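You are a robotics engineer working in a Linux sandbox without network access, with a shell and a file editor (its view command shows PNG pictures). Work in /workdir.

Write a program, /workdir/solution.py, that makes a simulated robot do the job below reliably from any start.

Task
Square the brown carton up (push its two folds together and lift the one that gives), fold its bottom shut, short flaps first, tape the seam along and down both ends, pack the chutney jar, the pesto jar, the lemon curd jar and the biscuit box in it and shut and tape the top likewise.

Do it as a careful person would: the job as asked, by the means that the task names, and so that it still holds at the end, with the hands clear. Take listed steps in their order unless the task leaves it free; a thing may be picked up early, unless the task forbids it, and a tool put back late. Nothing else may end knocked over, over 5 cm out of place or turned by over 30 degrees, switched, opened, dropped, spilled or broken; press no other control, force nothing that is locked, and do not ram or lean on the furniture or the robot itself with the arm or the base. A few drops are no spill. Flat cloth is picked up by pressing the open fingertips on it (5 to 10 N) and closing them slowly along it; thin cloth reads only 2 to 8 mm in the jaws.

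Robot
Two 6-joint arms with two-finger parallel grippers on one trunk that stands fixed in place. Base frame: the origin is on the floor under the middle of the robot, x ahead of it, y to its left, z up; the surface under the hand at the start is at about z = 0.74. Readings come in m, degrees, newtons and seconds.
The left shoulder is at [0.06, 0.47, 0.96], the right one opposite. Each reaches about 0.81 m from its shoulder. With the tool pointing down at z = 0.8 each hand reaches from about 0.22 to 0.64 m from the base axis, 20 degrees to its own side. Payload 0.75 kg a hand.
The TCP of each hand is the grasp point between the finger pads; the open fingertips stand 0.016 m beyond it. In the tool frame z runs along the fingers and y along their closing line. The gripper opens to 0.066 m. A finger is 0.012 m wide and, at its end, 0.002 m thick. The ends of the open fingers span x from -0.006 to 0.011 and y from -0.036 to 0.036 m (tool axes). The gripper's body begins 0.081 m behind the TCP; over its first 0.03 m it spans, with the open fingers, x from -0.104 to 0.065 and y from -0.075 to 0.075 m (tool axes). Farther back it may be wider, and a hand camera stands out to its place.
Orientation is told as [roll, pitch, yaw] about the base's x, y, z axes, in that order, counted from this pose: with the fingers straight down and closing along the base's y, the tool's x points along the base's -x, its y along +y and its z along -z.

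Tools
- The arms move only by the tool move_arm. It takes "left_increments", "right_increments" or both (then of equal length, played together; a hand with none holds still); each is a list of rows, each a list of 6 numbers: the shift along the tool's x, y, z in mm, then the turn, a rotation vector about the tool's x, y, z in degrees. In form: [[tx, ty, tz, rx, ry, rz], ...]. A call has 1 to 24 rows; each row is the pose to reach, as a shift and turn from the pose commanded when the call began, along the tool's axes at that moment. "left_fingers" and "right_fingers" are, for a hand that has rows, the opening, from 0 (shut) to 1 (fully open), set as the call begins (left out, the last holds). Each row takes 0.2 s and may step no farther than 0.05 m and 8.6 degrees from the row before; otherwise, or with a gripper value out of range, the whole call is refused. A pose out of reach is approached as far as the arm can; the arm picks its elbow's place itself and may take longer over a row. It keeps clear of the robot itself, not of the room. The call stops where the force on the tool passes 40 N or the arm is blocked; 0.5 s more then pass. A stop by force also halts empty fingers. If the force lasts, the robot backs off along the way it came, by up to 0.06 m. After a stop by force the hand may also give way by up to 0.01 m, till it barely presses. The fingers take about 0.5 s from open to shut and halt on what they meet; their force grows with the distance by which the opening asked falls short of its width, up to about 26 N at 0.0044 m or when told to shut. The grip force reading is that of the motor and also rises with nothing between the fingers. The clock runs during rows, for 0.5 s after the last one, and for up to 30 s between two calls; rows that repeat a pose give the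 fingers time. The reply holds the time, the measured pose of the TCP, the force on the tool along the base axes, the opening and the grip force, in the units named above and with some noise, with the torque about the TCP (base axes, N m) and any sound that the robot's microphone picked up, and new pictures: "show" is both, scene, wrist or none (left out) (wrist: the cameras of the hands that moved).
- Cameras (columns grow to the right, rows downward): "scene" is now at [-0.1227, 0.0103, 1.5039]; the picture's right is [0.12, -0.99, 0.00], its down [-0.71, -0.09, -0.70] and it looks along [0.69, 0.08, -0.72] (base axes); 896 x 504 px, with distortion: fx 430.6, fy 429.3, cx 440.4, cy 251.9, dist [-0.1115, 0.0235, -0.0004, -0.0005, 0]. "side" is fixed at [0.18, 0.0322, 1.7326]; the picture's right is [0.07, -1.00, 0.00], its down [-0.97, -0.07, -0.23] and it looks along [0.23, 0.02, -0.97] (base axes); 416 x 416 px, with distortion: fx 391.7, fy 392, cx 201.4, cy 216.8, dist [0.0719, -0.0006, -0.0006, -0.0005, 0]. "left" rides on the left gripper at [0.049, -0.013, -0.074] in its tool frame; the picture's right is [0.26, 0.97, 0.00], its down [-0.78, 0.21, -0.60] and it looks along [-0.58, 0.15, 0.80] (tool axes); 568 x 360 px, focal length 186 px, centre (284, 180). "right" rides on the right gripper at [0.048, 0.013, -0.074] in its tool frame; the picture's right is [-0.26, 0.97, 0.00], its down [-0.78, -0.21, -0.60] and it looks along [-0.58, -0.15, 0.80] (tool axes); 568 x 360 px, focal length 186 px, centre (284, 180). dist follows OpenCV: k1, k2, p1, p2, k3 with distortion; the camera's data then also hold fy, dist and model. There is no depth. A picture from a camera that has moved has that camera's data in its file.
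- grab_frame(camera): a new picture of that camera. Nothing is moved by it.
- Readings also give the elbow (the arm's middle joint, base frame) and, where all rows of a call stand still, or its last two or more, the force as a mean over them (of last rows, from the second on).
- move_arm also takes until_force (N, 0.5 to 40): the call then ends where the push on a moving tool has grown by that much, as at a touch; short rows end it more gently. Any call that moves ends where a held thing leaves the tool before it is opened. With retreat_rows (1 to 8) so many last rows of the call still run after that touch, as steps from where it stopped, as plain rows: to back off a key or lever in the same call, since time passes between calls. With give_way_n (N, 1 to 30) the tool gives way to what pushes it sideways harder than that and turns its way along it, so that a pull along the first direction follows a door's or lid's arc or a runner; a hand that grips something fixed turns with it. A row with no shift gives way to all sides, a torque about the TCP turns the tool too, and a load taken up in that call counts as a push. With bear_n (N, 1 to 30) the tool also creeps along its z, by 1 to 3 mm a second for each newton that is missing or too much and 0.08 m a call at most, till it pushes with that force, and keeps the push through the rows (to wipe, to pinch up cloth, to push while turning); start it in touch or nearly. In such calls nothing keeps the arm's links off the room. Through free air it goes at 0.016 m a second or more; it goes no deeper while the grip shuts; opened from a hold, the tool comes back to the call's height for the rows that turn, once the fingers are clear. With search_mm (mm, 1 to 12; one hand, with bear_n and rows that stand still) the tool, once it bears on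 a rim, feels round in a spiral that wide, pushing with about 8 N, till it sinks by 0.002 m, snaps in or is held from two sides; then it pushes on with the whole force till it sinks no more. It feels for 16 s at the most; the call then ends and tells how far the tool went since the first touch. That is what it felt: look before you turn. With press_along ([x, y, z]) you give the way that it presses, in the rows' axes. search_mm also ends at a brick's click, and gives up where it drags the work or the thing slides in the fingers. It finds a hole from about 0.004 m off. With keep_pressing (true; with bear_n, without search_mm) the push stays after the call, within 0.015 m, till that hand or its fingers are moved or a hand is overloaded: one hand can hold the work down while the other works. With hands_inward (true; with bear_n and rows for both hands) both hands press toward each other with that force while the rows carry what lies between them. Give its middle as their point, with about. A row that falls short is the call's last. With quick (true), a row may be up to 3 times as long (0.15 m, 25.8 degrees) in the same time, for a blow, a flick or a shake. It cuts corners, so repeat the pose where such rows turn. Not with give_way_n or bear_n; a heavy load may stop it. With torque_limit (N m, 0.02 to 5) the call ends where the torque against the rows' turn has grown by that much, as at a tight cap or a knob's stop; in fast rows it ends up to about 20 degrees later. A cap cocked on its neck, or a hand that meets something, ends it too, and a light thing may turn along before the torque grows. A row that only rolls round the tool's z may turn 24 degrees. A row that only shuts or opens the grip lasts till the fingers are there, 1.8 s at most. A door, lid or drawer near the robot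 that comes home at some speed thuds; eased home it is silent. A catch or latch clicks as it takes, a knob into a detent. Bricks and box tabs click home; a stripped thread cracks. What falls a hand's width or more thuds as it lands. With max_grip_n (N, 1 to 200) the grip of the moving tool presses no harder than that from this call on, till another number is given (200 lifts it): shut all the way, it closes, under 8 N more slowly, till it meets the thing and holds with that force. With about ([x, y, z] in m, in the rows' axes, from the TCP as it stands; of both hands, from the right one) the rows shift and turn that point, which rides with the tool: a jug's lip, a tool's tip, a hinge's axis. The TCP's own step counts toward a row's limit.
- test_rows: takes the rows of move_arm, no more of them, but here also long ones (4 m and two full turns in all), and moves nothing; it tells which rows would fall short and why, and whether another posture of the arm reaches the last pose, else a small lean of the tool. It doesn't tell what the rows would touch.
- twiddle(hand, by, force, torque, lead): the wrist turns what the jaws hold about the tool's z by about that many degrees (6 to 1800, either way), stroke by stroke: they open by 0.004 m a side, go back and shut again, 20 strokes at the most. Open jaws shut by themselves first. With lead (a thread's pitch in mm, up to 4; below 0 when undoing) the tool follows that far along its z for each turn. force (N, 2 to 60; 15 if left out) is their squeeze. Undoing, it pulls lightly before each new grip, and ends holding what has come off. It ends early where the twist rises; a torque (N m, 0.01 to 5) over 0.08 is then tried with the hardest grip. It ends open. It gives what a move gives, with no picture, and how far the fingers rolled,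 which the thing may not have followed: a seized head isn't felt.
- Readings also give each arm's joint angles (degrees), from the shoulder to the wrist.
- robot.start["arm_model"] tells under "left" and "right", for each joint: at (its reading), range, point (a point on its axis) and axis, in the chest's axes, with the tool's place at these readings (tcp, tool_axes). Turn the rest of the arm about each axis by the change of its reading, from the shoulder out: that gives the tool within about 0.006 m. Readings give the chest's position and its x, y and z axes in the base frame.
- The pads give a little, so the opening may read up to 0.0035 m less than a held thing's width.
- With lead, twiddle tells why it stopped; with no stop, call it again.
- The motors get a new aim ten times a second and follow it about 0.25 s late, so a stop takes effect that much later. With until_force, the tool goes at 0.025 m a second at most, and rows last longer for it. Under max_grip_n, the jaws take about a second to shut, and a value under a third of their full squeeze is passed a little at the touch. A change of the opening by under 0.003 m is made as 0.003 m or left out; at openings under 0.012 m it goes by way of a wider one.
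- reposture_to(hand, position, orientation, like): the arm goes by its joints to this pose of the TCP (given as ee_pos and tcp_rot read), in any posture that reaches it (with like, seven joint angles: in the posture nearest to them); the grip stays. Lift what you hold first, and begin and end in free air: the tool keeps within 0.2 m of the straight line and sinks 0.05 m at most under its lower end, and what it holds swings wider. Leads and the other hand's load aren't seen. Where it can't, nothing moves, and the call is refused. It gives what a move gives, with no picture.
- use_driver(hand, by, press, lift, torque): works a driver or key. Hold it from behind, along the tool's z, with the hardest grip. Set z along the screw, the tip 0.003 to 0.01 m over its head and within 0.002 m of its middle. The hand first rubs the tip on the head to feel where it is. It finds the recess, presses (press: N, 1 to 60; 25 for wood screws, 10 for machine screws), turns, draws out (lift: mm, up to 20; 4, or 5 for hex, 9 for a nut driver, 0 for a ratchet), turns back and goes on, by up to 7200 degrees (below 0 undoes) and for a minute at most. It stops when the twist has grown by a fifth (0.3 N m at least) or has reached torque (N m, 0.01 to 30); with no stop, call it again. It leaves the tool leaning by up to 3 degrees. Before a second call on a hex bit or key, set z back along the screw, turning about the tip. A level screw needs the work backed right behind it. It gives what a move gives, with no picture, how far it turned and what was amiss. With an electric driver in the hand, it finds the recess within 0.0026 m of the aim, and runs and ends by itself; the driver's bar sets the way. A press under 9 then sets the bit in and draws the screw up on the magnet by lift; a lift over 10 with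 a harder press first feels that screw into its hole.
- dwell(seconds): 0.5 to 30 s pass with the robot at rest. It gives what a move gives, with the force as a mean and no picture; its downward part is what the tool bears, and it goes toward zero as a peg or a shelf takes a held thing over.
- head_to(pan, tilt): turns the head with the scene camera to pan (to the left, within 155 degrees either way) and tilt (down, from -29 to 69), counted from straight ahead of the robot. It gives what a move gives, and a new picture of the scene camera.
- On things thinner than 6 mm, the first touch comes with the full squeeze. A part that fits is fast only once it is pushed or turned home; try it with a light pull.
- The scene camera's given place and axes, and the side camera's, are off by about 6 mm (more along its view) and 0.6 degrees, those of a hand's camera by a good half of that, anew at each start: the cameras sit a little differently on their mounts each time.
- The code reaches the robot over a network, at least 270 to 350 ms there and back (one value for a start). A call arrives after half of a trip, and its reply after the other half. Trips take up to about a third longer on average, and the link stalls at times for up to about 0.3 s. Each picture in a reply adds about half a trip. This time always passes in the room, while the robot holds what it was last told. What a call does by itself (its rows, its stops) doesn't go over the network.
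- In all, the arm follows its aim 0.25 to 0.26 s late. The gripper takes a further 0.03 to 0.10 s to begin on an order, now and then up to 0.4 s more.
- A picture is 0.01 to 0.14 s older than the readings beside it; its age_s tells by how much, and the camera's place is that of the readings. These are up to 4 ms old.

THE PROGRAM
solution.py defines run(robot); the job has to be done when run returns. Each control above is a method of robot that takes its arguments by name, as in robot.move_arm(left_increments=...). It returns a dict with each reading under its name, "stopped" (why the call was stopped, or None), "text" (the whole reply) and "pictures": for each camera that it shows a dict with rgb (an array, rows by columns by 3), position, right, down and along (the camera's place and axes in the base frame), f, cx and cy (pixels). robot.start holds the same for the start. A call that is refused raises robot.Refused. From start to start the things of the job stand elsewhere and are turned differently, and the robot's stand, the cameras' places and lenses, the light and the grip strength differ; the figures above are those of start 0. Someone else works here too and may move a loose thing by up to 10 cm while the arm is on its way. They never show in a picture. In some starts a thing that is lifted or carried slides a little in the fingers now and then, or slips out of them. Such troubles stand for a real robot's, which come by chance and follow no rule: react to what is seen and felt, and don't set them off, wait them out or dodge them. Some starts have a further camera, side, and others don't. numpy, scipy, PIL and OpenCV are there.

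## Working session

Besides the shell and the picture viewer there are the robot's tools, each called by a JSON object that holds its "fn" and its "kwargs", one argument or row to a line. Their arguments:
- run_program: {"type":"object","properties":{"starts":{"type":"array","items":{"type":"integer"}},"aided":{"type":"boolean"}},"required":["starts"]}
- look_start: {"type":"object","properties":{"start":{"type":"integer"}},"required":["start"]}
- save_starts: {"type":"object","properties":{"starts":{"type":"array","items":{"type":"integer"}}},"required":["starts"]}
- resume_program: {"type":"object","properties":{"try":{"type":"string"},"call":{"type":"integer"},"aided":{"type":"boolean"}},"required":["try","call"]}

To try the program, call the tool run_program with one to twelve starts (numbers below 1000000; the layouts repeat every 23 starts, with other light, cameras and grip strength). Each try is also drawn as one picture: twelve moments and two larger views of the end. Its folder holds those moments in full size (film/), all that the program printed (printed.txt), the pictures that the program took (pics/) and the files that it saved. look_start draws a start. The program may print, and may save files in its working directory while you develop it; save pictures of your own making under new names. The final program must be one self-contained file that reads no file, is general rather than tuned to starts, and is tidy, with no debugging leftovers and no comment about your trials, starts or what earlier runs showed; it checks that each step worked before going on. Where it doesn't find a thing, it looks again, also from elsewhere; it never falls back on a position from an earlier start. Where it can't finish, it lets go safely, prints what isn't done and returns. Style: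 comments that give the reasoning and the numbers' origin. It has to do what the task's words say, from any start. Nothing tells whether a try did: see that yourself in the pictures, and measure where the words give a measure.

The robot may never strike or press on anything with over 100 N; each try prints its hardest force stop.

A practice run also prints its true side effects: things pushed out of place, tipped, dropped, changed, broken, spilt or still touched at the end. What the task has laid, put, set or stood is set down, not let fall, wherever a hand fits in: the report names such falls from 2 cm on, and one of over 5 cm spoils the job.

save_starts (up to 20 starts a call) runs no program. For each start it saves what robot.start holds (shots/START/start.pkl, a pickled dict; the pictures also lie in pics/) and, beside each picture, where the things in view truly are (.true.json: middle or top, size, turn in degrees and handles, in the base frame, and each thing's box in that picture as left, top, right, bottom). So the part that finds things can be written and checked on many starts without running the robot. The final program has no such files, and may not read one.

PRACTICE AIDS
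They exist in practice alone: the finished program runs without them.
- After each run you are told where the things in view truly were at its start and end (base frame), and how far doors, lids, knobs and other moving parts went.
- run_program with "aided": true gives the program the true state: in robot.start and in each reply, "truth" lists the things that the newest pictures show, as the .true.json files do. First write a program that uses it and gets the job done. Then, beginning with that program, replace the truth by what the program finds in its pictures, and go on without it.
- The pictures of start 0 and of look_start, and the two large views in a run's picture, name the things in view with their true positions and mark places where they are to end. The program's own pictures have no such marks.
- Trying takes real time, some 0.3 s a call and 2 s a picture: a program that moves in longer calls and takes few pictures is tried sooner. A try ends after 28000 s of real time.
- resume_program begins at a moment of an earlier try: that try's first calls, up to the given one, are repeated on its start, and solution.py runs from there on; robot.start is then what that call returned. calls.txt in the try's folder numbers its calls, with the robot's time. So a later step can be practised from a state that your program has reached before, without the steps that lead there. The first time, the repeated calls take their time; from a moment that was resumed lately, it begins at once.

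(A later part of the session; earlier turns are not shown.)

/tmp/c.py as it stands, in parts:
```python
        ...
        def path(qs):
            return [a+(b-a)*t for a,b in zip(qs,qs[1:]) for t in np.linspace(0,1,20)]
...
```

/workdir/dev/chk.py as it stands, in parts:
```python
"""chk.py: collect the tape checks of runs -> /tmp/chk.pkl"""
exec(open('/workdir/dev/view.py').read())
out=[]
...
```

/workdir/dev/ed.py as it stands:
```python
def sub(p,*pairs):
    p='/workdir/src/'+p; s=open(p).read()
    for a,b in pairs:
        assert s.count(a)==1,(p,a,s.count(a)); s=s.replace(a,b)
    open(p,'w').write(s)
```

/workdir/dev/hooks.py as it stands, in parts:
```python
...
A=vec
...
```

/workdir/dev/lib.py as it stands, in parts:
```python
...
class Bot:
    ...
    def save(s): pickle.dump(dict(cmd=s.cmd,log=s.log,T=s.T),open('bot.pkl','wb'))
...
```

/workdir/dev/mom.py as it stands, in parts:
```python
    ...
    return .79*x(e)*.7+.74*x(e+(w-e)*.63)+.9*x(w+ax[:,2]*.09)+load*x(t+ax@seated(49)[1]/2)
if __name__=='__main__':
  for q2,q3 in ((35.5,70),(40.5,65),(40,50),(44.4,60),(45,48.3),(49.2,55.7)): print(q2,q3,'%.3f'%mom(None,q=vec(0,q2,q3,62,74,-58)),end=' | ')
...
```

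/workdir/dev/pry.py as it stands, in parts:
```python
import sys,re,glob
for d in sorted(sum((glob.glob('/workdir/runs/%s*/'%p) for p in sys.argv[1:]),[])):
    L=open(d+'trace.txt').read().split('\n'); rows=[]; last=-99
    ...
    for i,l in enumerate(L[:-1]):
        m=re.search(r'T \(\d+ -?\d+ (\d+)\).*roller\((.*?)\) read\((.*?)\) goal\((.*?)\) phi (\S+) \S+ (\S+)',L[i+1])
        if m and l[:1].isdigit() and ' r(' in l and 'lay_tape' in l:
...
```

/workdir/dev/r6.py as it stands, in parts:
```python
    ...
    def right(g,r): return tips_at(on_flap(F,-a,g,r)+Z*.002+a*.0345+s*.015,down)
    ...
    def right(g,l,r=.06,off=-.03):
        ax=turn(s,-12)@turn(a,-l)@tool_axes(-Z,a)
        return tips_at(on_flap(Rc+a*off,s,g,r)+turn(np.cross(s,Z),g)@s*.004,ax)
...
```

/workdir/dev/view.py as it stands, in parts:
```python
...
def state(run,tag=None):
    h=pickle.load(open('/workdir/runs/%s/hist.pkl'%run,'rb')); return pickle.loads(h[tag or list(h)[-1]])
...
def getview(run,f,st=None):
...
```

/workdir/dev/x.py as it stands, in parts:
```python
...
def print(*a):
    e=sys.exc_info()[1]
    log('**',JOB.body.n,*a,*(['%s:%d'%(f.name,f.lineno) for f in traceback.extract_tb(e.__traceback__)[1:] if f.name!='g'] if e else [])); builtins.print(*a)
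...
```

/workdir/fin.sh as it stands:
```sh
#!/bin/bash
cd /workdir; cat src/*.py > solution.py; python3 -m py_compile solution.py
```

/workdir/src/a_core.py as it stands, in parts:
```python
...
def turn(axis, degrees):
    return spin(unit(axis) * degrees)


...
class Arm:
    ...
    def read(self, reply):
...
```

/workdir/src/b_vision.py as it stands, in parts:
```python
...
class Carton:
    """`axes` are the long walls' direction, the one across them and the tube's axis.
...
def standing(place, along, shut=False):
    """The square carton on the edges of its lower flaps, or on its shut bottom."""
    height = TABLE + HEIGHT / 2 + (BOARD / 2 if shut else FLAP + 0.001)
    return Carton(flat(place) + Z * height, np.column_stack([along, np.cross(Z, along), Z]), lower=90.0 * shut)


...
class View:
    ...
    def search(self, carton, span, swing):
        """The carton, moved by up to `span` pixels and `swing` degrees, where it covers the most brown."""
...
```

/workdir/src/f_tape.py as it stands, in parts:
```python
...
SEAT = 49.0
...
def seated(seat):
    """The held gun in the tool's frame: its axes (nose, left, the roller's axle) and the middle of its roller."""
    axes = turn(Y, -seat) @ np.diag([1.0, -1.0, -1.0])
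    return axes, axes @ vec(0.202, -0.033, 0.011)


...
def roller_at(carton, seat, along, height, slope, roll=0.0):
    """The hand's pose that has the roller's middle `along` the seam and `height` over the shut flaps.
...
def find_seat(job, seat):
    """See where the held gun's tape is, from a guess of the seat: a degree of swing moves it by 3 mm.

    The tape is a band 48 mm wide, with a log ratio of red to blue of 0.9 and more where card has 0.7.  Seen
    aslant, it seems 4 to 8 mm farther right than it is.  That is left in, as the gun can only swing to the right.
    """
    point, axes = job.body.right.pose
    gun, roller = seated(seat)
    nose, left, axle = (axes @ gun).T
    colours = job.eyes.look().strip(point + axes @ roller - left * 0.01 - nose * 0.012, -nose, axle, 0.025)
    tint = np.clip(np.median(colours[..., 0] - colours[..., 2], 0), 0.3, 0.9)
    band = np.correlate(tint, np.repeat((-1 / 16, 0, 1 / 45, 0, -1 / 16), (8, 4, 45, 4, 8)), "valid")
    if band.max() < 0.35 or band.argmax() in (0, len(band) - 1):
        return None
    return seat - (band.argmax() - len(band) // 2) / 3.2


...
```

```bash
cd /workdir && cat dev/view.py; cat dev/pic.py; grep -n "def strip" -A22 src/b_vision.py; ls runs/142_start274/pics | awk -F_ '$1>=712 && $1<=718'; grep -n "^71[0-9] " runs/142_start274/trace.txt | cut -c1-120; ls dev
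```

```text
"""exec'd: getview(run, file) with that run's calibration"""
exec(open('/workdir/dev/dry.py').read())
import json
_v=open('/workdir/dev/vis.py').read(); exec(_v[_v.index('def loadpic'):_v.index('def true_carton')]); exec(_v[_v.index('def draw'):_v.index('def campose')])
MOUNT={'left':(A(.049,-.013,-.074),np.column_stack([(.26,.97,0),(-.78,.21,-.6),(-.58,.15,.8)])),'right':(A(.048,.013,-.074),np.column_stack([(-.26,.97,0),(-.78,-.21,-.6),(-.58,-.15,.8)]))}
def state(run,tag=None):
    h=pickle.load(open('/workdir/runs/%s/hist.pkl'%run,'rb')); return pickle.loads(h[tag or list(h)[-1]])
def picfile(run,n):
    d='/workdir/runs/'+run
    ns=[int(l.split()[0]) for l in open(d+'/calls.txt') if re.match(r'\s*\d+',l) and ('grab_frame' in l or 'head_to' in l)]
    fs=[f for f in sorted(glob.glob(d+'/pics/*.png'),key=lambda f:int(os.path.basename(f).split('_')[0])) if not os.path.basename(f).startswith('000')]
    return min(zip(ns[::-1],fs[::-1]),key=lambda p:abs(p[0]-n-.4))[1]
def getview(run,f,st=None):
    st=st or state(run)
    if isinstance(f,int): f=picfile(run,f)
    elif '/' not in f: f='/workdir/runs/%s/pics/%s.png'%(run,f)
    cam=f[:-4].split('_')[-1]; pic=loadpic(f); arm=None
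    if cam!='scene':
        arm=Arm(cam); m,M=MOUNT[cam]; R=Rotation.from_matrix(np.column_stack([pic['right'],pic['down'],pic['along']])@np.linalg.inv(M)).as_matrix()
        arm.told=A(*pic['position'])-R@m,R; q=arm.postures(arm.told); arm.told_joints=q[0] if q else arm.postures(arm.within_reach(arm.told))[0]
        arm.offsets=st['errors'][cam][6:]; arm.pose=arm.corrected(arm.told,arm.told_joints,arm.offsets)
    v=View(pic,cam,arm); v.pose=v.corrected(st['errors'][cam]); return v
"""pic.py RUN:call[:cam] ... -> v/m.png ; env CROP, SC, COLS. Picture of that call (log numbering)."""
import sys,glob,os,re,json
from PIL import Image,ImageDraw
crop=tuple(map(int,os.environ.get('CROP','280,130,620,400').split(','))); sc=float(os.environ.get('SC',1.5)); cols=int(os.environ.get('COLS',3))
ims=[]
for a in sys.argv[1:]:
    run,ns=a.split(':'); d='/workdir/runs/'+run
    calls=[l for l in open(d+'/calls.txt') if re.match(r'\s*\d+',l)]
    ns_=[int(l.split()[0]) for l in calls if 'grab_frame' in l or 'head_to' in l]
    fs=[f for f in sorted(glob.glob(d+'/pics/*.png'),key=lambda f:int(os.path.basename(f).split('_')[0])) if not os.path.basename(f).startswith('000')]
    pics=list(zip(ns_[::-1],fs[::-1]))
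    for n in map(int,ns.split(',')):
        t,f=min(pics,key=lambda p:abs(p[0]-n-.4))
        im=Image.open(f).convert('RGB'); k=sc
        if 'scene' in f: im=im.crop(crop)
        else: k=sc*(crop[2]-crop[0])/im.width
        im=im.resize((int(im.width*k),int(im.height*k)),Image.LANCZOS); ImageDraw.Draw(im).text((3,3),'%s #%d %s'%(run,n,os.path.basename(f)[:-4]),fill=(0,0,255)); ims.append(im)
w=max(i.width for i in ims);h=max(i.height for i in ims)
W=Image.new('RGB',(w*min(cols,len(ims)),h*((len(ims)+cols-1)//cols)))
for k,i in enumerate(ims): W.paste(i,(k%cols*w,k//cols*h))
W.save('/workdir/v/m.png'); print(W.size)
160:    def strip(self, start, along, across, length):
161-        """Logarithms of the colours on a flat strip 140 mm wide, at 1 mm a pixel."""
162-        rows, columns = np.mgrid[0:round(length * 1000), -70:71][..., None] / 1000
163-        points = start + rows * along + columns * across
164-        return np.log(np.nan_to_num(self.sample(self.rgb, self.project(points.reshape(-1, 3)).reshape(len(rows), -1, 2))) + 6)
165-
166-    def outline(self, boards):
167-        """Points of the boards' edges that lie against the background, and the outward way in the picture."""
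168-        middles, axes, halves = boards
169-        which, local, tangent, outward = [], [], [], []
170-        for board in range(len(middles)):
171-            for run, across in ((0, 1), (1, 0)):
172-                count = int(halves[board, run] / 0.003)
173-                for sign in (1, -1):
174-                    points = np.zeros((count, 3))
175-                    points[:, run], points[:, across] = (np.arange(count) + 0.5) / count * 2 - 1, sign
176-                    which += [board] * count
177-                    local.append(points)
178-                    tangent += [axes[board, run]] * count
179-                    outward += [axes[board, across] * sign] * count
180-        which, local, tangent, outward = np.array(which), np.vstack(local), np.array(tangent), np.array(outward)
181-        eye = self.pose[0]
182-        away = np.cross(tangent, board_points(boards, which, local) - eye)
717_right.json
717_right.png
718_scene.json
718_scene.png
594:711 lay_tape:1961 r(424 -176 853) lag(-66 74 34) F(10 2 -5) g21.6 q5 61
596:713 lay_tape:1961 r(407 -165 863) lag(-1 -1 3) F(2 2 -7) g21.6 q5 49
598:716 lay_tape:1963 r(409 -166 864) lag(-1 -0 2) F(3 1 -8) g21.6 q5 49
600:718 lay_tape:1963 r(410 -165 866) lag(-0 -1 -0) F(6 5 -4) g21.6 q5 49
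an1.py
an10.py
an11.py
an12.py
an13.py
an14.py
an15.py
an16.py
an17.py
an18.py
an19.py
an2.py
an20.py
an21.py
an22.py
an23.py
an3.py
an4.py
an5.py
an6.py
an7.py
an8.py
an9.py
b1.py
cal.py
cam.py
chk.py
dry.py
e1.py
e10.py
e11.py
e12.py
e13.py
e14.py
e15.py
e2.py
e3.py
e4.py
e5.py
e6.py
e7.py
e8.py
e9.py
ed.py
fit.py
ft.py
gun0.py
hooks.py
lay.py
lib.py
mom.py
mont.py
mv.py
p1.py
p1r.py
p2.py
p3.py
p4.py
pack.py
packed.py
pic.py
plan.py
pry.py
q1.py
q2.py
q3.py
q4.py
q5.py
q6.py
q7.py
q8.py
q9.py
r1.py
r2.py
r3.py
r4.py
r5.py
r6.py
r7.py
r8.py
s1.py
t.py
t1.py
t10.py
t11.py
t12.py
t2.py
t3.py
t4.py
t5.py
t6.py
t7.py
t8.py
t9.py
tapes.py
u1.py
u10.py
u11.py
u12.py
u2.py
u3.py
u4.py
u5.py
u6.py
u7.py
u8.py
u9.py
view.py
vis.py
w.py
x.py
zone.py
```

```bash
cd /workdir && CROP=400,170,620,340 SC=2.2 COLS=3 python3 dev/pic.py 142_start274:322,715 142_start242:722 142_start251:717 142_start277:737 142_start267:770; sed -n 712,718p runs/142_start274/calls.txt | cut -c1-200
```

```text
(1452, 748)
712 1221.8 s grab_frame
713 1227.0 s move_arm
714 1227.3 s grab_frame
715 1227.8 s grab_frame
716 1229.1 s move_arm
717 1229.4 s grab_frame
718 1230.6 s move_arm
```

View /workdir/v/m.png

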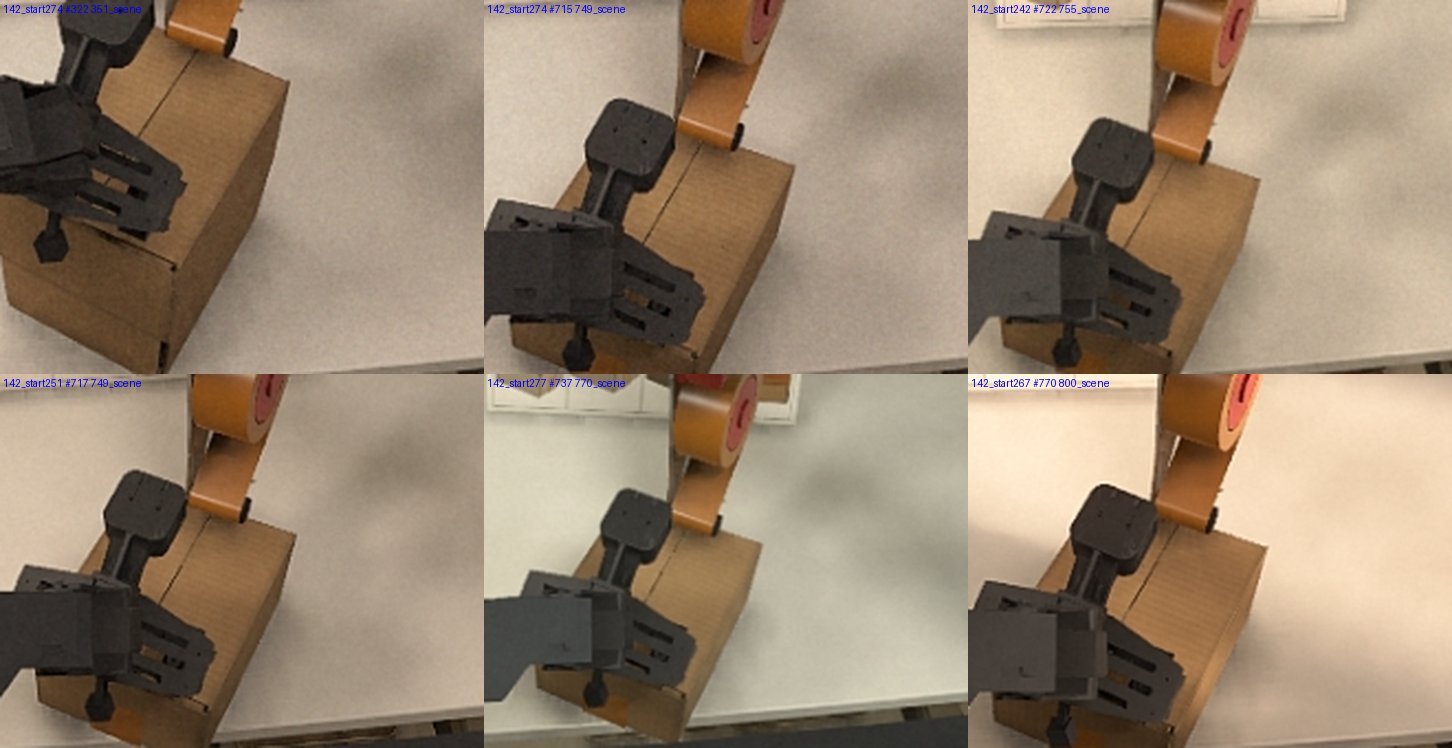

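```bash
cd /workdir && cat > dev/seat.py <<'P'
"""seat.py RUN... : replay find_seat on the pictures of a traced run"""
exec(open('/workdir/dev/view.py').read())
from PIL import Image
def cases(run):
    log=open('/workdir/runs/%s/log.txt'%run).read(); tr=open('/workdir/runs/%s/trace.txt'%run).read().split('\n')
    marks=[(int(m[2]),m[1]) for m in re.finditer(r"== (lay_tape'*) call (\d+)",log)]
    first=None
    for m in re.finditer(r'#(\d+) seat (\S+) dz.*seat (\S+) (\S+)',log):
        n=int(m[1]); start,tag=max(x for x in marks if x[0]<n); second=n-start>12
        l=[l for l in tr if l[:1].isdigit() and int(l.split()[0])<n and ' r(' in l][-1]
        r=A(*map(float,re.search(r' r\((.*?)\)',l)[1].split()))/1000
        yaw=float(re.search(r'yaw (\S+)',tr[tr.index(l)+1])[1])
        got=None if m[2]=='None' else float(m[2])
        if not second: first=got
        yield dict(run=run,n=n,tag=tag,second=second,r=r,yaw=yaw,got=got,true=float(m[3]),held=first if second else SEAT)
def strip(c):
    st=state(c['run'],c['tag']); v=getview(c['run'],c['n']-1,st)
    C=standing(A(.33,-.12,0),c['yaw'],shut=True) if 0 else Carton(A(.33,-.12,.79),turn(Z,c['yaw']),90,np.full(4,90.),np.full(4,90.))
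    _,axes=roller_at(C,c['held'],0,0,*((84,0) if c['second'] else (112,-14)))
    nose,left,axle=(axes@seated(c['held'])[0]).T
    return v,c['r'],nose,left,axle
if __name__=='__main__':
    ims=[]
    for d in sorted(sum((glob.glob('/workdir/runs/%s*'%a) for a in sys.argv[1:]),[])):
        for c in cases(os.path.basename(d)):
            if c['held'] is None: continue
            v,r,nose,left,axle=strip(c)
            col=v.strip(r-left*.01-nose*.012,-nose,axle,.025)
            tint=np.clip(np.median(col[...,0]-col[...,2],0),.3,.9)
            band=np.correlate(tint,np.repeat((-1/16,0,1/45,0,-1/16),(8,4,45,4,8)),'valid')
            print(c['run'][9:],c['n'],'2nd' if c['second'] else '1st','got',c['got'],'true',c['true'],'| max %.2f at %d -> %.1f'%(band.max(),band.argmax()-36,c['held']-(band.argmax()-36)/3.2), ''.join('%d'%min(9,t*10) for t in tint[::3]))
            if c['second']: ims.append(np.exp(v.strip(r-left*.01+nose*.015,-nose,axle,.07))[::-1]-6)
    ims=[np.pad(i,((2,2),(2,2),(0,0))) for i in ims]; ims+=[ims[0]*0]*(-len(ims)%4)
    W=np.vstack([np.hstack(ims[i:i+4]) for i in range(0,len(ims),4)]).clip(0,255).astype(np.uint8)
    Image.fromarray(W).resize((W.shape[1]*2,W.shape[0]*2),Image.LANCZOS).save('/workdir/v/z.png')
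P
python3 dev/seat.py 142 2>&1 | tail -40
```

```text
230 298 1st got 52.1 true 49.7 | max 0.58 at -11 -> 52.4 33333333333338999999999999963333333333333333333
230 323 2nd got 49.0 true 49.1 | max 0.52 at 9 -> 49.3 33333333333333333335788888888888875333333333333
230 696 1st got None true 66.6 | max 0.00 at -23 -> 56.2 99993333333333333333333333333333333333333333333
230 777 1st got 51.8 true 49.6 | max 0.58 at -9 -> 51.8 33333333333337999999999999993333333333333333333
230 802 2nd got 48.7 true 49.1 | max 0.35 at 10 -> 48.7 33333333333333333334566666666776655333333333333
242 295 1st got 54.0 true 52.1 | max 0.59 at -16 -> 54.0 33333333333999999999999998333333333333333333333
242 324 2nd got 47.3 true 47.0 | max 0.51 at 22 -> 47.1 33333333333333333333333567888888888887643333333
242 693 1st got 55.2 true 51.9 | max 0.59 at -20 -> 55.2 33333333369999999999999973333333333333333333333
242 722 2nd got None true 51.8 | max 0.35 at 10 -> 52.1 33333333333333333334566666666677765433333333333
242 847 1st got 54.3 true 51.6 | max 0.60 at -17 -> 54.3 33333333336999999999999997333333333333333333333
242 868 2nd got None true 51.2 | max 0.35 at 7 -> 52.1 33333333333333333345666666667677655333333333333
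251 293 1st got 54.9 true 51.5 | max 0.60 at -19 -> 54.9 33333333339999999999999993333333333333333333333
251 318 2nd got 52.8 true 50.7 | max 0.56 at 7 -> 52.7 33333333333333333457899988899998765333333333333
251 692 1st got 56.5 true 52.3 | max 0.60 at -24 -> 56.5 33333333899999999999999733333333333333333333333
251 717 2nd got None true 52.1 | max 0.32 at 9 -> 53.7 33333333333333333344555666666666655333333333333
251 838 1st got 55.2 true 51.2 | max 0.60 at -20 -> 55.2 33333333379999999999999973333333333333333333333
251 859 2nd got None true 51.3 | max 0.35 at 8 -> 52.7 33333333333333333345666666677777655333333333333
267 333 1st got 53.1 true 50.8 | max 0.60 at -13 -> 53.1 33333333333499999999999999933333333333333333333
267 358 2nd got 50.6 true 50.3 | max 0.57 at 8 -> 50.6 33333333333333333357999999999999875333333333333
267 745 1st got 53.4 true 50.6 | max 0.60 at -14 -> 53.4 33333333333799999999999999833333333333333333333
267 770 2nd got 50.9 true 50.5 | max 0.47 at 8 -> 50.9 33333333333333333346777777888888866333333333333
274 297 1st got 53.7 true 50.8 | max 0.60 at -15 -> 53.7 33333333333999999999999999433333333333333333333
274 322 2nd got 51.2 true 50.5 | max 0.53 at 8 -> 51.2 33333333333333333346888888898888865333333333333
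274 690 1st got 53.7 true 50.0 | max 0.60 at -15 -> 53.7 33333333333899999999999999633333333333333333333
274 715 2nd got None true 50.4 | max 0.35 at 8 -> 51.2 33333333333333333344566666666766755333333333333
274 838 1st got 54.6 true 50.8 | max 0.60 at -18 -> 54.6 33333333339999999999999995333333333333333333333
274 859 2nd got None true 50.7 | max 0.36 at 8 -> 52.1 33333333333333333344566666776677765333333333333
277 306 1st got 57.8 true 53.2 | max 0.59 at -28 -> 57.8 33333338999999999999993333333333333333333333333
277 331 2nd got 55.2 true 53.3 | max 0.55 at 7 -> 55.6 33333333333333333356888889888999864333333333333
277 712 1st got 56.5 true 52.5 | max 0.58 at -25 -> 56.8 33333333799999999999999333333333333333333333333
277 737 2nd got None true 52.5 | max 0.31 at 9 -> 53.7 33333333333333333334555666666666654333333333333
277 856 1st got 56.8 true 52.9 | max 0.59 at -25 -> 56.8 33333333899999999999997333333333333333333333333
277 877 2nd got None true 52.8 | max 0.31 at 9 -> 54.0 33333333333333333334555666666666554333333333333
```

```bash
cd /workdir && python3 - <<'P'
exec(open('/workdir/dev/ed.py').read())
sub('f_tape.py',
("""    The tape is a band 48 mm wide, with a log ratio of red to blue of 0.9 and more where card has 0.7.  Seen
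    aslant, it seems 4 to 8 mm farther right than it is.  That is left in, as the gun can only swing to the right.
""","""    The tape is a band 48 mm wide, with a log ratio of red to blue of 0.9 and more, or 0.6 where it mirrors the lamp;
    the table has under 0.3.  Seen aslant, the band seems 4 to 8 mm farther right than it is.  That is left in, as
    the gun can only swing to the right.
"""),
("if band.max() < 0.35 or","if band.max() < 0.2 or"))
P
./fin.sh && cp solution.py old/solution_143.py && rm -rf old/src_143 && cp -r src old/src_143 && wc -l solution.py && python3 -m pyflakes solution.py 2>/dev/null | head; grep -nE "truth|open\(|pickle|/workdir|debug|start[0-9 ]+[0-9]" solution.py | head; awk 'length>125' solution.py | wc -l
```

```text
2451 solution.py
1225:def pop_open(job, attempt):
1285:            pop_open(job, attempt)
5
```

{"fn": "run_program", "kwargs": {
  "starts": [254,255,256,257,258,259,260,261,262,263,264,265],
  "aided": false
}}

```text
start 254: the program ran to its end; ended at 1314 s after 701 calls; force stops 0; side effects: none; picture: runs/143_start254/film.png
truly, at the start (base frame, m): brown carton middle [0.42, -0.156, 0.742], turned -81.0 degrees; chutney jar middle [0.479, 0.147, 0.778], turned -77.0 degrees; brown carton inside top [0.376, -0.163, 0.818], turned -81.0 degrees; pesto jar middle [0.554, 0.175, 0.778], turned -68.0 degrees; lemon curd jar middle [0.629, 0.203, 0.778], turned -59.0 degrees; biscuit box middle [0.704, 0.232, 0.774], turned -69.0 degrees; brown carton left bottom flap middle [0.333, -0.145, 0.748], turned to 0.0 degrees (shut 90.0, open 0.0); brown carton front bottom flap middle [0.333, -0.171, 0.742], turned to 0.0 degrees (shut 90.0, open 0.0); brown carton left wall middle [0.416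, -0.131, 0.748], turned to 2.0 degrees (shut 90.0, open 0.0); yellow napkin middle [0.471, 0.499, 0.742], its own corners [[0.65, 0.323, 0.74], [0.65, 0.677, 0.74], [0.29, 0.673, 0.74], [0.29, 0.324, 0.74]], 100% lying open; brown carton left top flap middle [0.5, -0.117, 0.748], turned to 0.0 degrees (shut 90.0, open 0.0); brown carton back bottom flap middle [0.357, -0.318, 0.751], turned to 0.0 degrees (shut 90.0, open 0.0); brown carton front top flap middle [0.508, -0.141, 0.742], turned to 0.0 degrees (shut 90.0, open 0.0); brown carton back wall middle [0.445, -0.304, 0.751], turned to 178.0 degrees (shut 90.0, open 0.0); brown carton back top flap middle [0.533, -0.289, 0.751], turned to 0.0 degrees (shut 90.0, open 0.0)
truly, at the end (base frame, m): brown carton middle [0.377, -0.052, 0.792], turned -32.0 degrees; chutney jar middle [0.401, -0.141, 0.782], turned -118.0 degrees; brown carton inside top [0.336, -0.117, 0.748], turned -32.0 degrees; pesto jar middle [0.333, -0.164, 0.781], turned -174.0 degrees; lemon curd jar middle [0.272, -0.125, 0.782], turned -169.0 degrees; biscuit box middle [0.342, -0.082, 0.776], turned -120.0 degrees; brown carton back top flap middle [0.321, -0.153, 0.843], turned to 90.2 degrees (shut 90.0, open 0.0); brown carton right top flap middle [0.392, -0.154, 0.839], turned to 90.0 degrees (shut 90.0, open 0.0); brown carton back wall middle [0.301, -0.185, 0.792], turned to 92.5 degrees (shut 90.0, open 0.0); brown carton left top flap middle [0.286, -0.083, 0.839], turned to 90.0 degrees (shut 90.0, open 0.0); brown carton front top flap middle [0.357, -0.084, 0.843], turned to 90.3 degrees (shut 90.0, open 0.0); brown carton right wall middle [0.425, -0.173, 0.792], turned to 87.5 degrees (shut 90.0, open 0.0); brown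 carton left wall middle [0.253, -0.064, 0.792], turned to 87.5 degrees (shut 90.0, open 0.0); brown carton back bottom flap middle [0.321, -0.153, 0.742], turned to 90.0 degrees (shut 90.0, open 0.0); brown carton left bottom flap middle [0.286, -0.083, 0.745], turned to 89.7 degrees (shut 90.0, open 0.0); brown carton front bottom flap middle [0.357, -0.084, 0.742], turned to 90.0 degrees (shut 90.0, open 0.0)
truly, parts that move: brown carton left bottom flap turns from 90 (shut) to 0 (open) degrees: 0 at the start, -1.4 to 97 on the way, 89.7 at the end; brown carton front bottom flap turns from 90 (shut) to 0 (open) degrees: 0 at the start, -53.4 to 90.3 on the way, 90 at the end; brown carton left wall turns from 90 (shut) to 0 (open) degrees: 2 at the start, 2 to 135 on the way, 87.5 at the end; brown carton left top flap turns from 90 (shut) to 0 (open) degrees: 0 at the start, -30.5 to 107 on the way, 90 at the end; brown carton back bottom flap turns from 90 (shut) to 0 (open) degrees: 0 at the start, -14.5 to 90.3 on the way, 90 at the end; brown carton front top flap turns from 90 (shut) to 0 (open) degrees: 0 at the start, -49.4 to 90.3 on the way, 90.3 at the end; brown carton back wall turns from 90 (shut) to 0 (open) degrees: 178 at the start, 45 to 178 on the way, 92.5 at the end; brown carton back top flap turns from 90 (shut) to 0 (open) degrees: 0 at the start, -50.1 to 90.3 on the way, 90.2 at the end
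The carton is packed, shut and taped.

start 255: the program ran to its end; ended at 1559 s after 833 calls; force stops 0; side effects: none; picture: runs/143_start255/film.png
truly, at the start (base frame, m): brown carton middle [0.429, -0.182, 0.742], turned -73.0 degrees; chutney jar middle [0.392, 0.156, 0.778], turned -81.0 degrees; brown carton inside top [0.386, -0.195, 0.818], turned -73.0 degrees; pesto jar middle [0.468, 0.179, 0.778], turned -72.0 degrees; lemon curd jar middle [0.545, 0.202, 0.778], turned -63.0 degrees; biscuit box middle [0.622, 0.225, 0.774], turned -73.0 degrees; brown carton left bottom flap middle [0.34, -0.183, 0.748], turned to 0.0 degrees (shut 90.0, open 0.0); brown carton left wall middle [0.421, -0.158, 0.748], turned to 2.0 degrees (shut 90.0, open 0.0); brown carton front bottom flap middle [0.344, -0.208, 0.742], turned to 0.0 degrees (shut 90.0, open 0.0); brown carton left top flap middle [0.502, -0.132, 0.748], turned to 0.0 degrees (shut 90.0, open 0.0); brown carton front top flap middle [0.513, -0.155, 0.742], turned to 0.0 degrees (shut 90.0, open 0.0); pantry tray middle [0.514, 0.193, 0.746], turned -73.0 degrees; brown carton back bottom flap middle [0.389, -0.351, 0.751], turned to 0.0 degrees (shut 90.0, open 0.0); brown carton back wall middle [0.473, -0.325, 0.751], turned to 178.0 degrees (shut 90.0, open 0.0); brown carton back top flap middle [0.558, -0.298, 0.751], turned to 0.0 degrees (shut 90.0, open 0.0)
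truly, at the end (base frame, m): brown carton middle [0.379, -0.054, 0.792], turned -33.0 degrees; chutney jar middle [0.398, -0.145, 0.782], turned -119.0 degrees; pesto jar middle [0.334, -0.161, 0.781], turned -172.0 degrees; lemon curd jar middle [0.271, -0.122, 0.782], turned -171.0 degrees; biscuit box middle [0.343, -0.085, 0.777], turned -121.0 degrees; brown carton back top flap middle [0.322, -0.154, 0.843], turned to 90.2 degrees (shut 90.0, open 0.0); brown carton right top flap middle [0.392, -0.156, 0.839], turned to 90.0 degrees (shut 90.0, open 0.0); brown carton back wall middle [0.301, -0.186, 0.792], turned to 92.5 degrees (shut 90.0, open 0.0); brown carton left top flap middle [0.287, -0.084, 0.839], turned to 90.0 degrees (shut 90.0, open 0.0); brown carton front top flap middle [0.358, -0.086, 0.843], turned to 90.3 degrees (shut 90.0, open 0.0); brown carton right wall middle [0.425, -0.175, 0.792], turned to 87.5 degrees (shut 90.0, open 0.0); brown carton left wall middle [0.254, -0.065, 0.792], turned to 87.5 degrees (shut 90.0, open 0.0); brown carton back bottom flap middle [0.322, -0.154, 0.742], turned to 90.0 degrees (shut 90.0, open 0.0); brown carton left bottom flap middle [0.287, -0.084, 0.745], turned to 89.7 degrees (shut 90.0, open 0.0); brown carton front bottom flap middle [0.358, -0.086, 0.742], turned to 90.0 degrees (shut 90.0, open 0.0); pantry tray middle [0.515, 0.192, 0.746], turned -73.0 degrees
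truly, parts that move: brown carton left bottom flap turns from 90 (shut) to 0 (open) degrees: 0 at the start, -0.7 to 98.3 on the way, 89.7 at the end; brown carton left wall turns from 90 (shut) to 0 (open) degrees: 2 at the start, 2 to 135 on the way, 87.5 at the end; brown carton front bottom flap turns from 90 (shut) to 0 (open) degrees: 0 at the start, -54.4 to 90.3 on the way, 90 at the end; brown carton left top flap turns from 90 (shut) to 0 (open) degrees: 0 at the start, -27.7 to 107.1 on the way, 90 at the end; brown carton front top flap turns from 90 (shut) to 0 (open) degrees: 0 at the start, -48.7 to 90.3 on the way, 90.3 at the end; brown carton back bottom flap turns from 90 (shut) to 0 (open) degrees: 0 at the start, -14.1 to 90.3 on the way, 90 at the end; brown carton back wall turns from 90 (shut) to 0 (open) degrees: 178 at the start, 45 to 178 on the way, 92.5 at the end; brown carton back top flap turns from 90 (shut) to 0 (open) degrees: 0 at the start, -50 to 90.3 on the way, 90.2 at the end
While packing: the left hand has no proper hold of what it is to pack.
The carton is packed, shut and taped.

start 256: the program ran to its end; ended at 1326 s after 725 calls; force stops 0; side effects: none; picture: runs/143_start256/film.png
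truly, at the start (base frame, m): brown carton middle [0.434, -0.184, 0.742], turned -57.0 degrees; chutney jar middle [0.54, 0.04, 0.778], turned 55.0 degrees; brown carton inside top [0.397, -0.209, 0.818], turned -57.0 degrees; pesto jar middle [0.469, 0.077, 0.778], turned 64.0 degrees; lemon curd jar middle [0.397, 0.113, 0.778], turned 73.0 degrees; biscuit box middle [0.326, 0.15, 0.774], turned 63.0 degrees; pantry tray middle [0.426, 0.099, 0.746], turned 63.0 degrees; brown carton left bottom flap middle [0.349, -0.21, 0.748], turned to 0.0 degrees (shut 90.0, open 0.0); brown carton front bottom flap middle [0.36, -0.233, 0.742], turned to 0.0 degrees (shut 90.0, open 0.0); brown carton left wall middle [0.421, -0.163, 0.748], turned to 2.0 degrees (shut 90.0, open 0.0); brown carton back bottom flap middle [0.442, -0.358, 0.751], turned to 0.0 degrees (shut 90.0, open 0.0); brown carton back wall middle [0.516, -0.31, 0.751], turned to 178.0 degrees (shut 90.0, open 0.0); brown carton left top flap middle [0.492, -0.117, 0.748], turned to 0.0 degrees (shut 90.0, open 0.0); brown carton front top flap middle [0.509, -0.136, 0.742], turned to 0.0 degrees (shut 90.0, open 0.0); brown carton back top flap middle [0.591, -0.261, 0.751], turned to 0.0 degrees (shut 90.0, open 0.0)
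truly, at the end (base frame, m): brown carton middle [0.369, -0.051, 0.792], turned -32.0 degrees; chutney jar middle [0.269, -0.118, 0.782], turned 1.0 degrees; brown carton inside top [0.328, -0.116, 0.748], turned -32.0 degrees; pesto jar middle [0.328, -0.16, 0.781], turned 20.0 degrees; lemon curd jar middle [0.394, -0.14, 0.782], turned 89.0 degrees; biscuit box middle [0.323, -0.077, 0.777], turned 61.0 degrees; brown carton back top flap middle [0.312, -0.152, 0.843], turned to 90.2 degrees (shut 90.0, open 0.0); brown carton right top flap middle [0.383, -0.153, 0.839], turned to 90.0 degrees (shut 90.0, open 0.0); brown carton back wall middle [0.292, -0.184, 0.792], turned to 92.4 degrees (shut 90.0, open 0.0); brown carton left top flap middle [0.277, -0.083, 0.839], turned to 90.0 degrees (shut 90.0, open 0.0); brown carton front top flap middle [0.349, -0.084, 0.843], turned to 90.3 degrees (shut 90.0, open 0.0); brown carton right wall middle [0.416, -0.173, 0.792], turned to 87.6 degrees (shut 90.0, open 0.0); brown carton left wall middle [0.244, -0.063, 0.792], turned to 87.6 degrees (shut 90.0, open 0.0); brown carton back bottom flap middle [0.312, -0.152, 0.742], turned to 90.0 degrees (shut 90.0, open 0.0); brown carton left bottom flap middle [0.277, -0.083, 0.745], turned to 89.7 degrees (shut 90.0, open 0.0); brown carton front bottom flap middle [0.349, -0.084, 0.742], turned to 90.0 degrees (shut 90.0, open 0.0)
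truly, parts that move: brown carton left bottom flap turns from 90 (shut) to 0 (open) degrees: 0 at the start, -2 to 96.2 on the way, 89.7 at the end; brown carton front bottom flap turns from 90 (shut) to 0 (open) degrees: 0 at the start, -56.1 to 90.3 on the way, 90 at the end; brown carton left wall turns from 90 (shut) to 0 (open) degrees: 2 at the start, 2 to 135 on the way, 87.6 at the end; brown carton back bottom flap turns from 90 (shut) to 0 (open) degrees: 0 at the start, -17.4 to 90.3 on the way, 90 at the end; brown carton back wall turns from 90 (shut) to 0 (open) degrees: 178 at the start, 45 to 178 on the way, 92.4 at the end; brown carton left top flap turns from 90 (shut) to 0 (open) degrees: 0 at the start, -30.5 to 106.5 on the way, 90 at the end; brown carton front top flap turns from 90 (shut) to 0 (open) degrees: 0 at the start, -47.6 to 90.3 on the way, 90.3 at the end; brown carton back top flap turns from 90 (shut) to 0 (open) degrees: 0 at the start, -49.5 to 90.3 on the way, 90.2 at the end
The carton is packed, shut and taped.

start 257: the program ran to its end; ended at 1348 s after 699 calls; force stops 0; side effects: none; picture: runs/143_start257/film.png
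truly, at the start (base frame, m): chutney jar middle [0.547, 0.175, 0.778], turned 80.0 degrees; brown carton inside top [0.461, -0.113, 0.818], turned -112.0 degrees; pesto jar middle [0.467, 0.177, 0.778], turned 89.0 degrees; lemon curd jar middle [0.387, 0.18, 0.778], turned 98.0 degrees; biscuit box middle [0.307, 0.183, 0.774], turned 88.0 degrees; brown carton left bottom flap middle [0.433, -0.074, 0.748], turned to 0.0 degrees (shut 90.0, open 0.0); brown carton front bottom flap middle [0.42, -0.096, 0.742], turned to 0.0 degrees (shut 90.0, open 0.0); brown carton back bottom flap middle [0.363, -0.235, 0.751], turned to 0.0 degrees (shut 90.0, open 0.0); pantry tray middle [0.419, 0.179, 0.746], turned 88.0 degrees; brown carton left wall middle [0.512, -0.106, 0.748], turned to 2.0 degrees (shut 90.0, open 0.0); brown carton back wall middle [0.446, -0.268, 0.751], turned to 178.0 degrees (shut 90.0, open 0.0); brown carton left top flap middle [0.59, -0.138, 0.748], turned to 0.0 degrees (shut 90.0, open 0.0); brown carton front top flap middle [0.584, -0.163, 0.742], turned to 0.0 degrees (shut 90.0, open 0.0); brown carton back top flap middle [0.528, -0.302, 0.751], turned to 0.0 degrees (shut 90.0, open 0.0)
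truly, at the end (base frame, m): brown carton middle [0.373, -0.057, 0.792], turned -33.0 degrees; chutney jar middle [0.269, -0.119, 0.782], turned -27.0 degrees; brown carton inside top [0.331, -0.121, 0.748], turned -33.0 degrees; pesto jar middle [0.33, -0.161, 0.781], turned -14.0 degrees; lemon curd jar middle [0.395, -0.143, 0.782], turned 52.0 degrees; biscuit box middle [0.338, -0.083, 0.776], turned 59.0 degrees; brown carton back top flap middle [0.315, -0.157, 0.843], turned to 90.2 degrees (shut 90.0, open 0.0); brown carton right top flap middle [0.386, -0.159, 0.839], turned to 90.0 degrees (shut 90.0, open 0.0); brown carton back wall middle [0.295, -0.189, 0.792], turned to 92.6 degrees (shut 90.0, open 0.0); brown carton left top flap middle [0.281, -0.087, 0.839], turned to 90.0 degrees (shut 90.0, open 0.0); brown carton front top flap middle [0.352, -0.089, 0.843], turned to 90.3 degrees (shut 90.0, open 0.0); brown carton right wall middle [0.419, -0.179, 0.792], turned to 87.4 degrees (shut 90.0, open 0.0); brown carton left wall middle [0.248, -0.068, 0.792], turned to 87.4 degrees (shut 90.0, open 0.0); brown carton back bottom flap middle [0.315, -0.157, 0.742], turned to 90.0 degrees (shut 90.0, open 0.0); pantry tray middle [0.419, 0.179, 0.746], turned 88.0 degrees; brown carton left bottom flap middle [0.281, -0.087, 0.745], turned to 89.7 degrees (shut 90.0, open 0.0)
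truly, parts that move: brown carton left bottom flap turns from 90 (shut) to 0 (open) degrees: 0 at the start, -1.3 to 98.5 on the way, 89.7 at the end; brown carton front bottom flap turns from 90 (shut) to 0 (open) degrees: 0 at the start, -57.2 to 90.3 on the way, 90 at the end; brown carton back bottom flap turns from 90 (shut) to 0 (open) degrees: 0 at the start, -14.6 to 90.3 on the way, 90 at the end; brown carton left wall turns from 90 (shut) to 0 (open) degrees: 2 at the start, 2 to 135 on the way, 87.4 at the end; brown carton back wall turns from 90 (shut) to 0 (open) degrees: 178 at the start, 45 to 178 on the way, 92.6 at the end; brown carton left top flap turns from 90 (shut) to 0 (open) degrees: 0 at the start, -31.7 to 106.4 on the way, 90 at the end; brown carton front top flap turns from 90 (shut) to 0 (open) degrees: 0 at the start, -50.2 to 90.3 on the way, 90.3 at the end; brown carton back top flap turns from 90 (shut) to 0 (open) degrees: 0 at the start, -49.9 to 90.4 on the way, 90.2 at the end
The carton is packed, shut and taped.

start 258: the program ran to its end; ended at 1449 s after 818 calls; force stops 0; side effects: none; picture: runs/143_start258/film.png
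truly, at the start (base frame, m): brown carton middle [0.365, -0.046, 0.742], turned -101.0 degrees; chutney jar middle [0.648, 0.282, 0.778], turned 98.0 degrees; brown carton inside top [0.322, -0.037, 0.818], turned -101.0 degrees; pesto jar middle [0.571, 0.26, 0.778], turned 107.0 degrees; lemon curd jar middle [0.494, 0.237, 0.778], turned 116.0 degrees; biscuit box middle [0.418, 0.215, 0.774], turned 106.0 degrees; brown carton left wall middle [0.37, -0.021, 0.748], turned to 2.0 degrees (shut 90.0, open 0.0); brown carton left bottom flap middle [0.287, -0.004, 0.748], turned to 0.0 degrees (shut 90.0, open 0.0); brown carton front bottom flap middle [0.278, -0.028, 0.742], turned to 0.0 degrees (shut 90.0, open 0.0); brown carton left top flap middle [0.454, -0.038, 0.748], turned to 0.0 degrees (shut 90.0, open 0.0); brown carton back wall middle [0.336, -0.193, 0.751], turned to 178.0 degrees (shut 90.0, open 0.0); brown carton front top flap middle [0.452, -0.063, 0.742], turned to 0.0 degrees (shut 90.0, open 0.0); brown carton back bottom flap middle [0.249, -0.175, 0.751], turned to 0.0 degrees (shut 90.0, open 0.0); pantry tray middle [0.525, 0.246, 0.746], turned 106.0 degrees; brown carton back top flap middle [0.423, -0.21, 0.751], turned to 0.0 degrees (shut 90.0, open 0.0); yellow napkin middle [0.421, 0.549, 0.742], its own corners [[0.6, 0.373, 0.74], [0.601, 0.726, 0.74], [0.24, 0.723, 0.74], [0.24, 0.374, 0.74]], 100% lying open
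truly, at the end (base frame, m): brown carton middle [0.369, -0.05, 0.792], turned -32.0 degrees; chutney jar middle [0.269, -0.113, 0.782], turned -21.0 degrees; brown carton inside top [0.328, -0.115, 0.748], turned -32.0 degrees; pesto jar middle [0.328, -0.157, 0.781], turned -8.0 degrees; lemon curd jar middle [0.394, -0.14, 0.782], turned 63.0 degrees; biscuit box middle [0.334, -0.075, 0.776], turned 60.0 degrees; brown carton back top flap middle [0.313, -0.151, 0.843], turned to 90.2 degrees (shut 90.0, open 0.0); brown carton right top flap middle [0.384, -0.152, 0.839], turned to 90.0 degrees (shut 90.0, open 0.0); brown carton back wall middle [0.292, -0.183, 0.792], turned to 92.5 degrees (shut 90.0, open 0.0); brown carton front top flap middle [0.349, -0.082, 0.843], turned to 90.3 degrees (shut 90.0, open 0.0); brown carton left top flap middle [0.278, -0.081, 0.839], turned to 90.0 degrees (shut 90.0, open 0.0); brown carton right wall middle [0.417, -0.171, 0.792], turned to 87.5 degrees (shut 90.0, open 0.0); brown carton back bottom flap middle [0.313, -0.151, 0.742], turned to 90.0 degrees (shut 90.0, open 0.0); brown carton left wall middle [0.244, -0.062, 0.792], turned to 87.5 degrees (shut 90.0, open 0.0); red tape gun middle [0.391, -0.423, 0.769], turned -9.0 degrees; brown carton left bottom flap middle [0.278, -0.081, 0.745], turned to 89.7 degrees (shut 90.0, open 0.0)
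truly, parts that move: brown carton left wall turns from 90 (shut) to 0 (open) degrees: 2 at the start, 2 to 135 on the way, 87.5 at the end; brown carton left bottom flap turns from 90 (shut) to 0 (open) degrees: 0 at the start, -2.5 to 96.4 on the way, 89.7 at the end; brown carton front bottom flap turns from 90 (shut) to 0 (open) degrees: 0 at the start, -57.5 to 90.3 on the way, 90 at the end; brown carton left top flap turns from 90 (shut) to 0 (open) degrees: 0 at the start, -30.5 to 106.9 on the way, 90 at the end; brown carton back wall turns from 90 (shut) to 0 (open) degrees: 178 at the start, 45 to 178 on the way, 92.5 at the end; brown carton front top flap turns from 90 (shut) to 0 (open) degrees: 0 at the start, -49.7 to 90.3 on the way, 90.3 at the end; brown carton back bottom flap turns from 90 (shut) to 0 (open) degrees: 0 at the start, -19 to 90.3 on the way, 90 at the end; brown carton back top flap turns from 90 (shut) to 0 (open) degrees: 0 at the start, -50.2 to 90.3 on the way, 90.2 at the end
While shutting and taping the bottom: the short flaps do not come to rest under the right hand.
The carton is packed, shut and taped.

start 259: the program ran to its end; ended at 1317 s after 704 calls; force stops 0; side effects: none; picture: runs/143_start259/film.png
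truly, at the start (base frame, m): brown carton middle [0.491, -0.075, 0.742], turned -82.0 degrees; chutney jar middle [0.434, 0.15, 0.778], turned -102.0 degrees; brown carton inside top [0.447, -0.081, 0.818], turned -82.0 degrees; pesto jar middle [0.514, 0.145, 0.778], turned -93.0 degrees; lemon curd jar middle [0.594, 0.14, 0.778], turned -84.0 degrees; biscuit box middle [0.674, 0.135, 0.774], turned -94.0 degrees; brown carton front bottom flap middle [0.403, -0.088, 0.742], turned to 0.0 degrees (shut 90.0, open 0.0); brown carton left bottom flap middle [0.404, -0.062, 0.748], turned to 0.0 degrees (shut 90.0, open 0.0); brown carton back bottom flap middle [0.425, -0.236, 0.751], turned to 0.0 degrees (shut 90.0, open 0.0); brown carton left wall middle [0.488, -0.05, 0.748], turned to 2.0 degrees (shut 90.0, open 0.0); brown carton back wall middle [0.513, -0.223, 0.751], turned to 178.0 degrees (shut 90.0, open 0.0); pantry tray middle [0.562, 0.142, 0.746], turned -94.0 degrees; brown carton left top flap middle [0.572, -0.037, 0.748], turned to 0.0 degrees (shut 90.0, open 0.0); brown carton front top flap middle [0.579, -0.062, 0.742], turned to 0.0 degrees (shut 90.0, open 0.0); brown carton back top flap middle [0.601, -0.21, 0.751], turned to 0.0 degrees (shut 90.0, open 0.0); yellow napkin middle [0.521, 0.499, 0.742], its own corners [[0.7, 0.323, 0.74], [0.701, 0.676, 0.74], [0.34, 0.673, 0.74], [0.34, 0.324, 0.74]], 100% lying open
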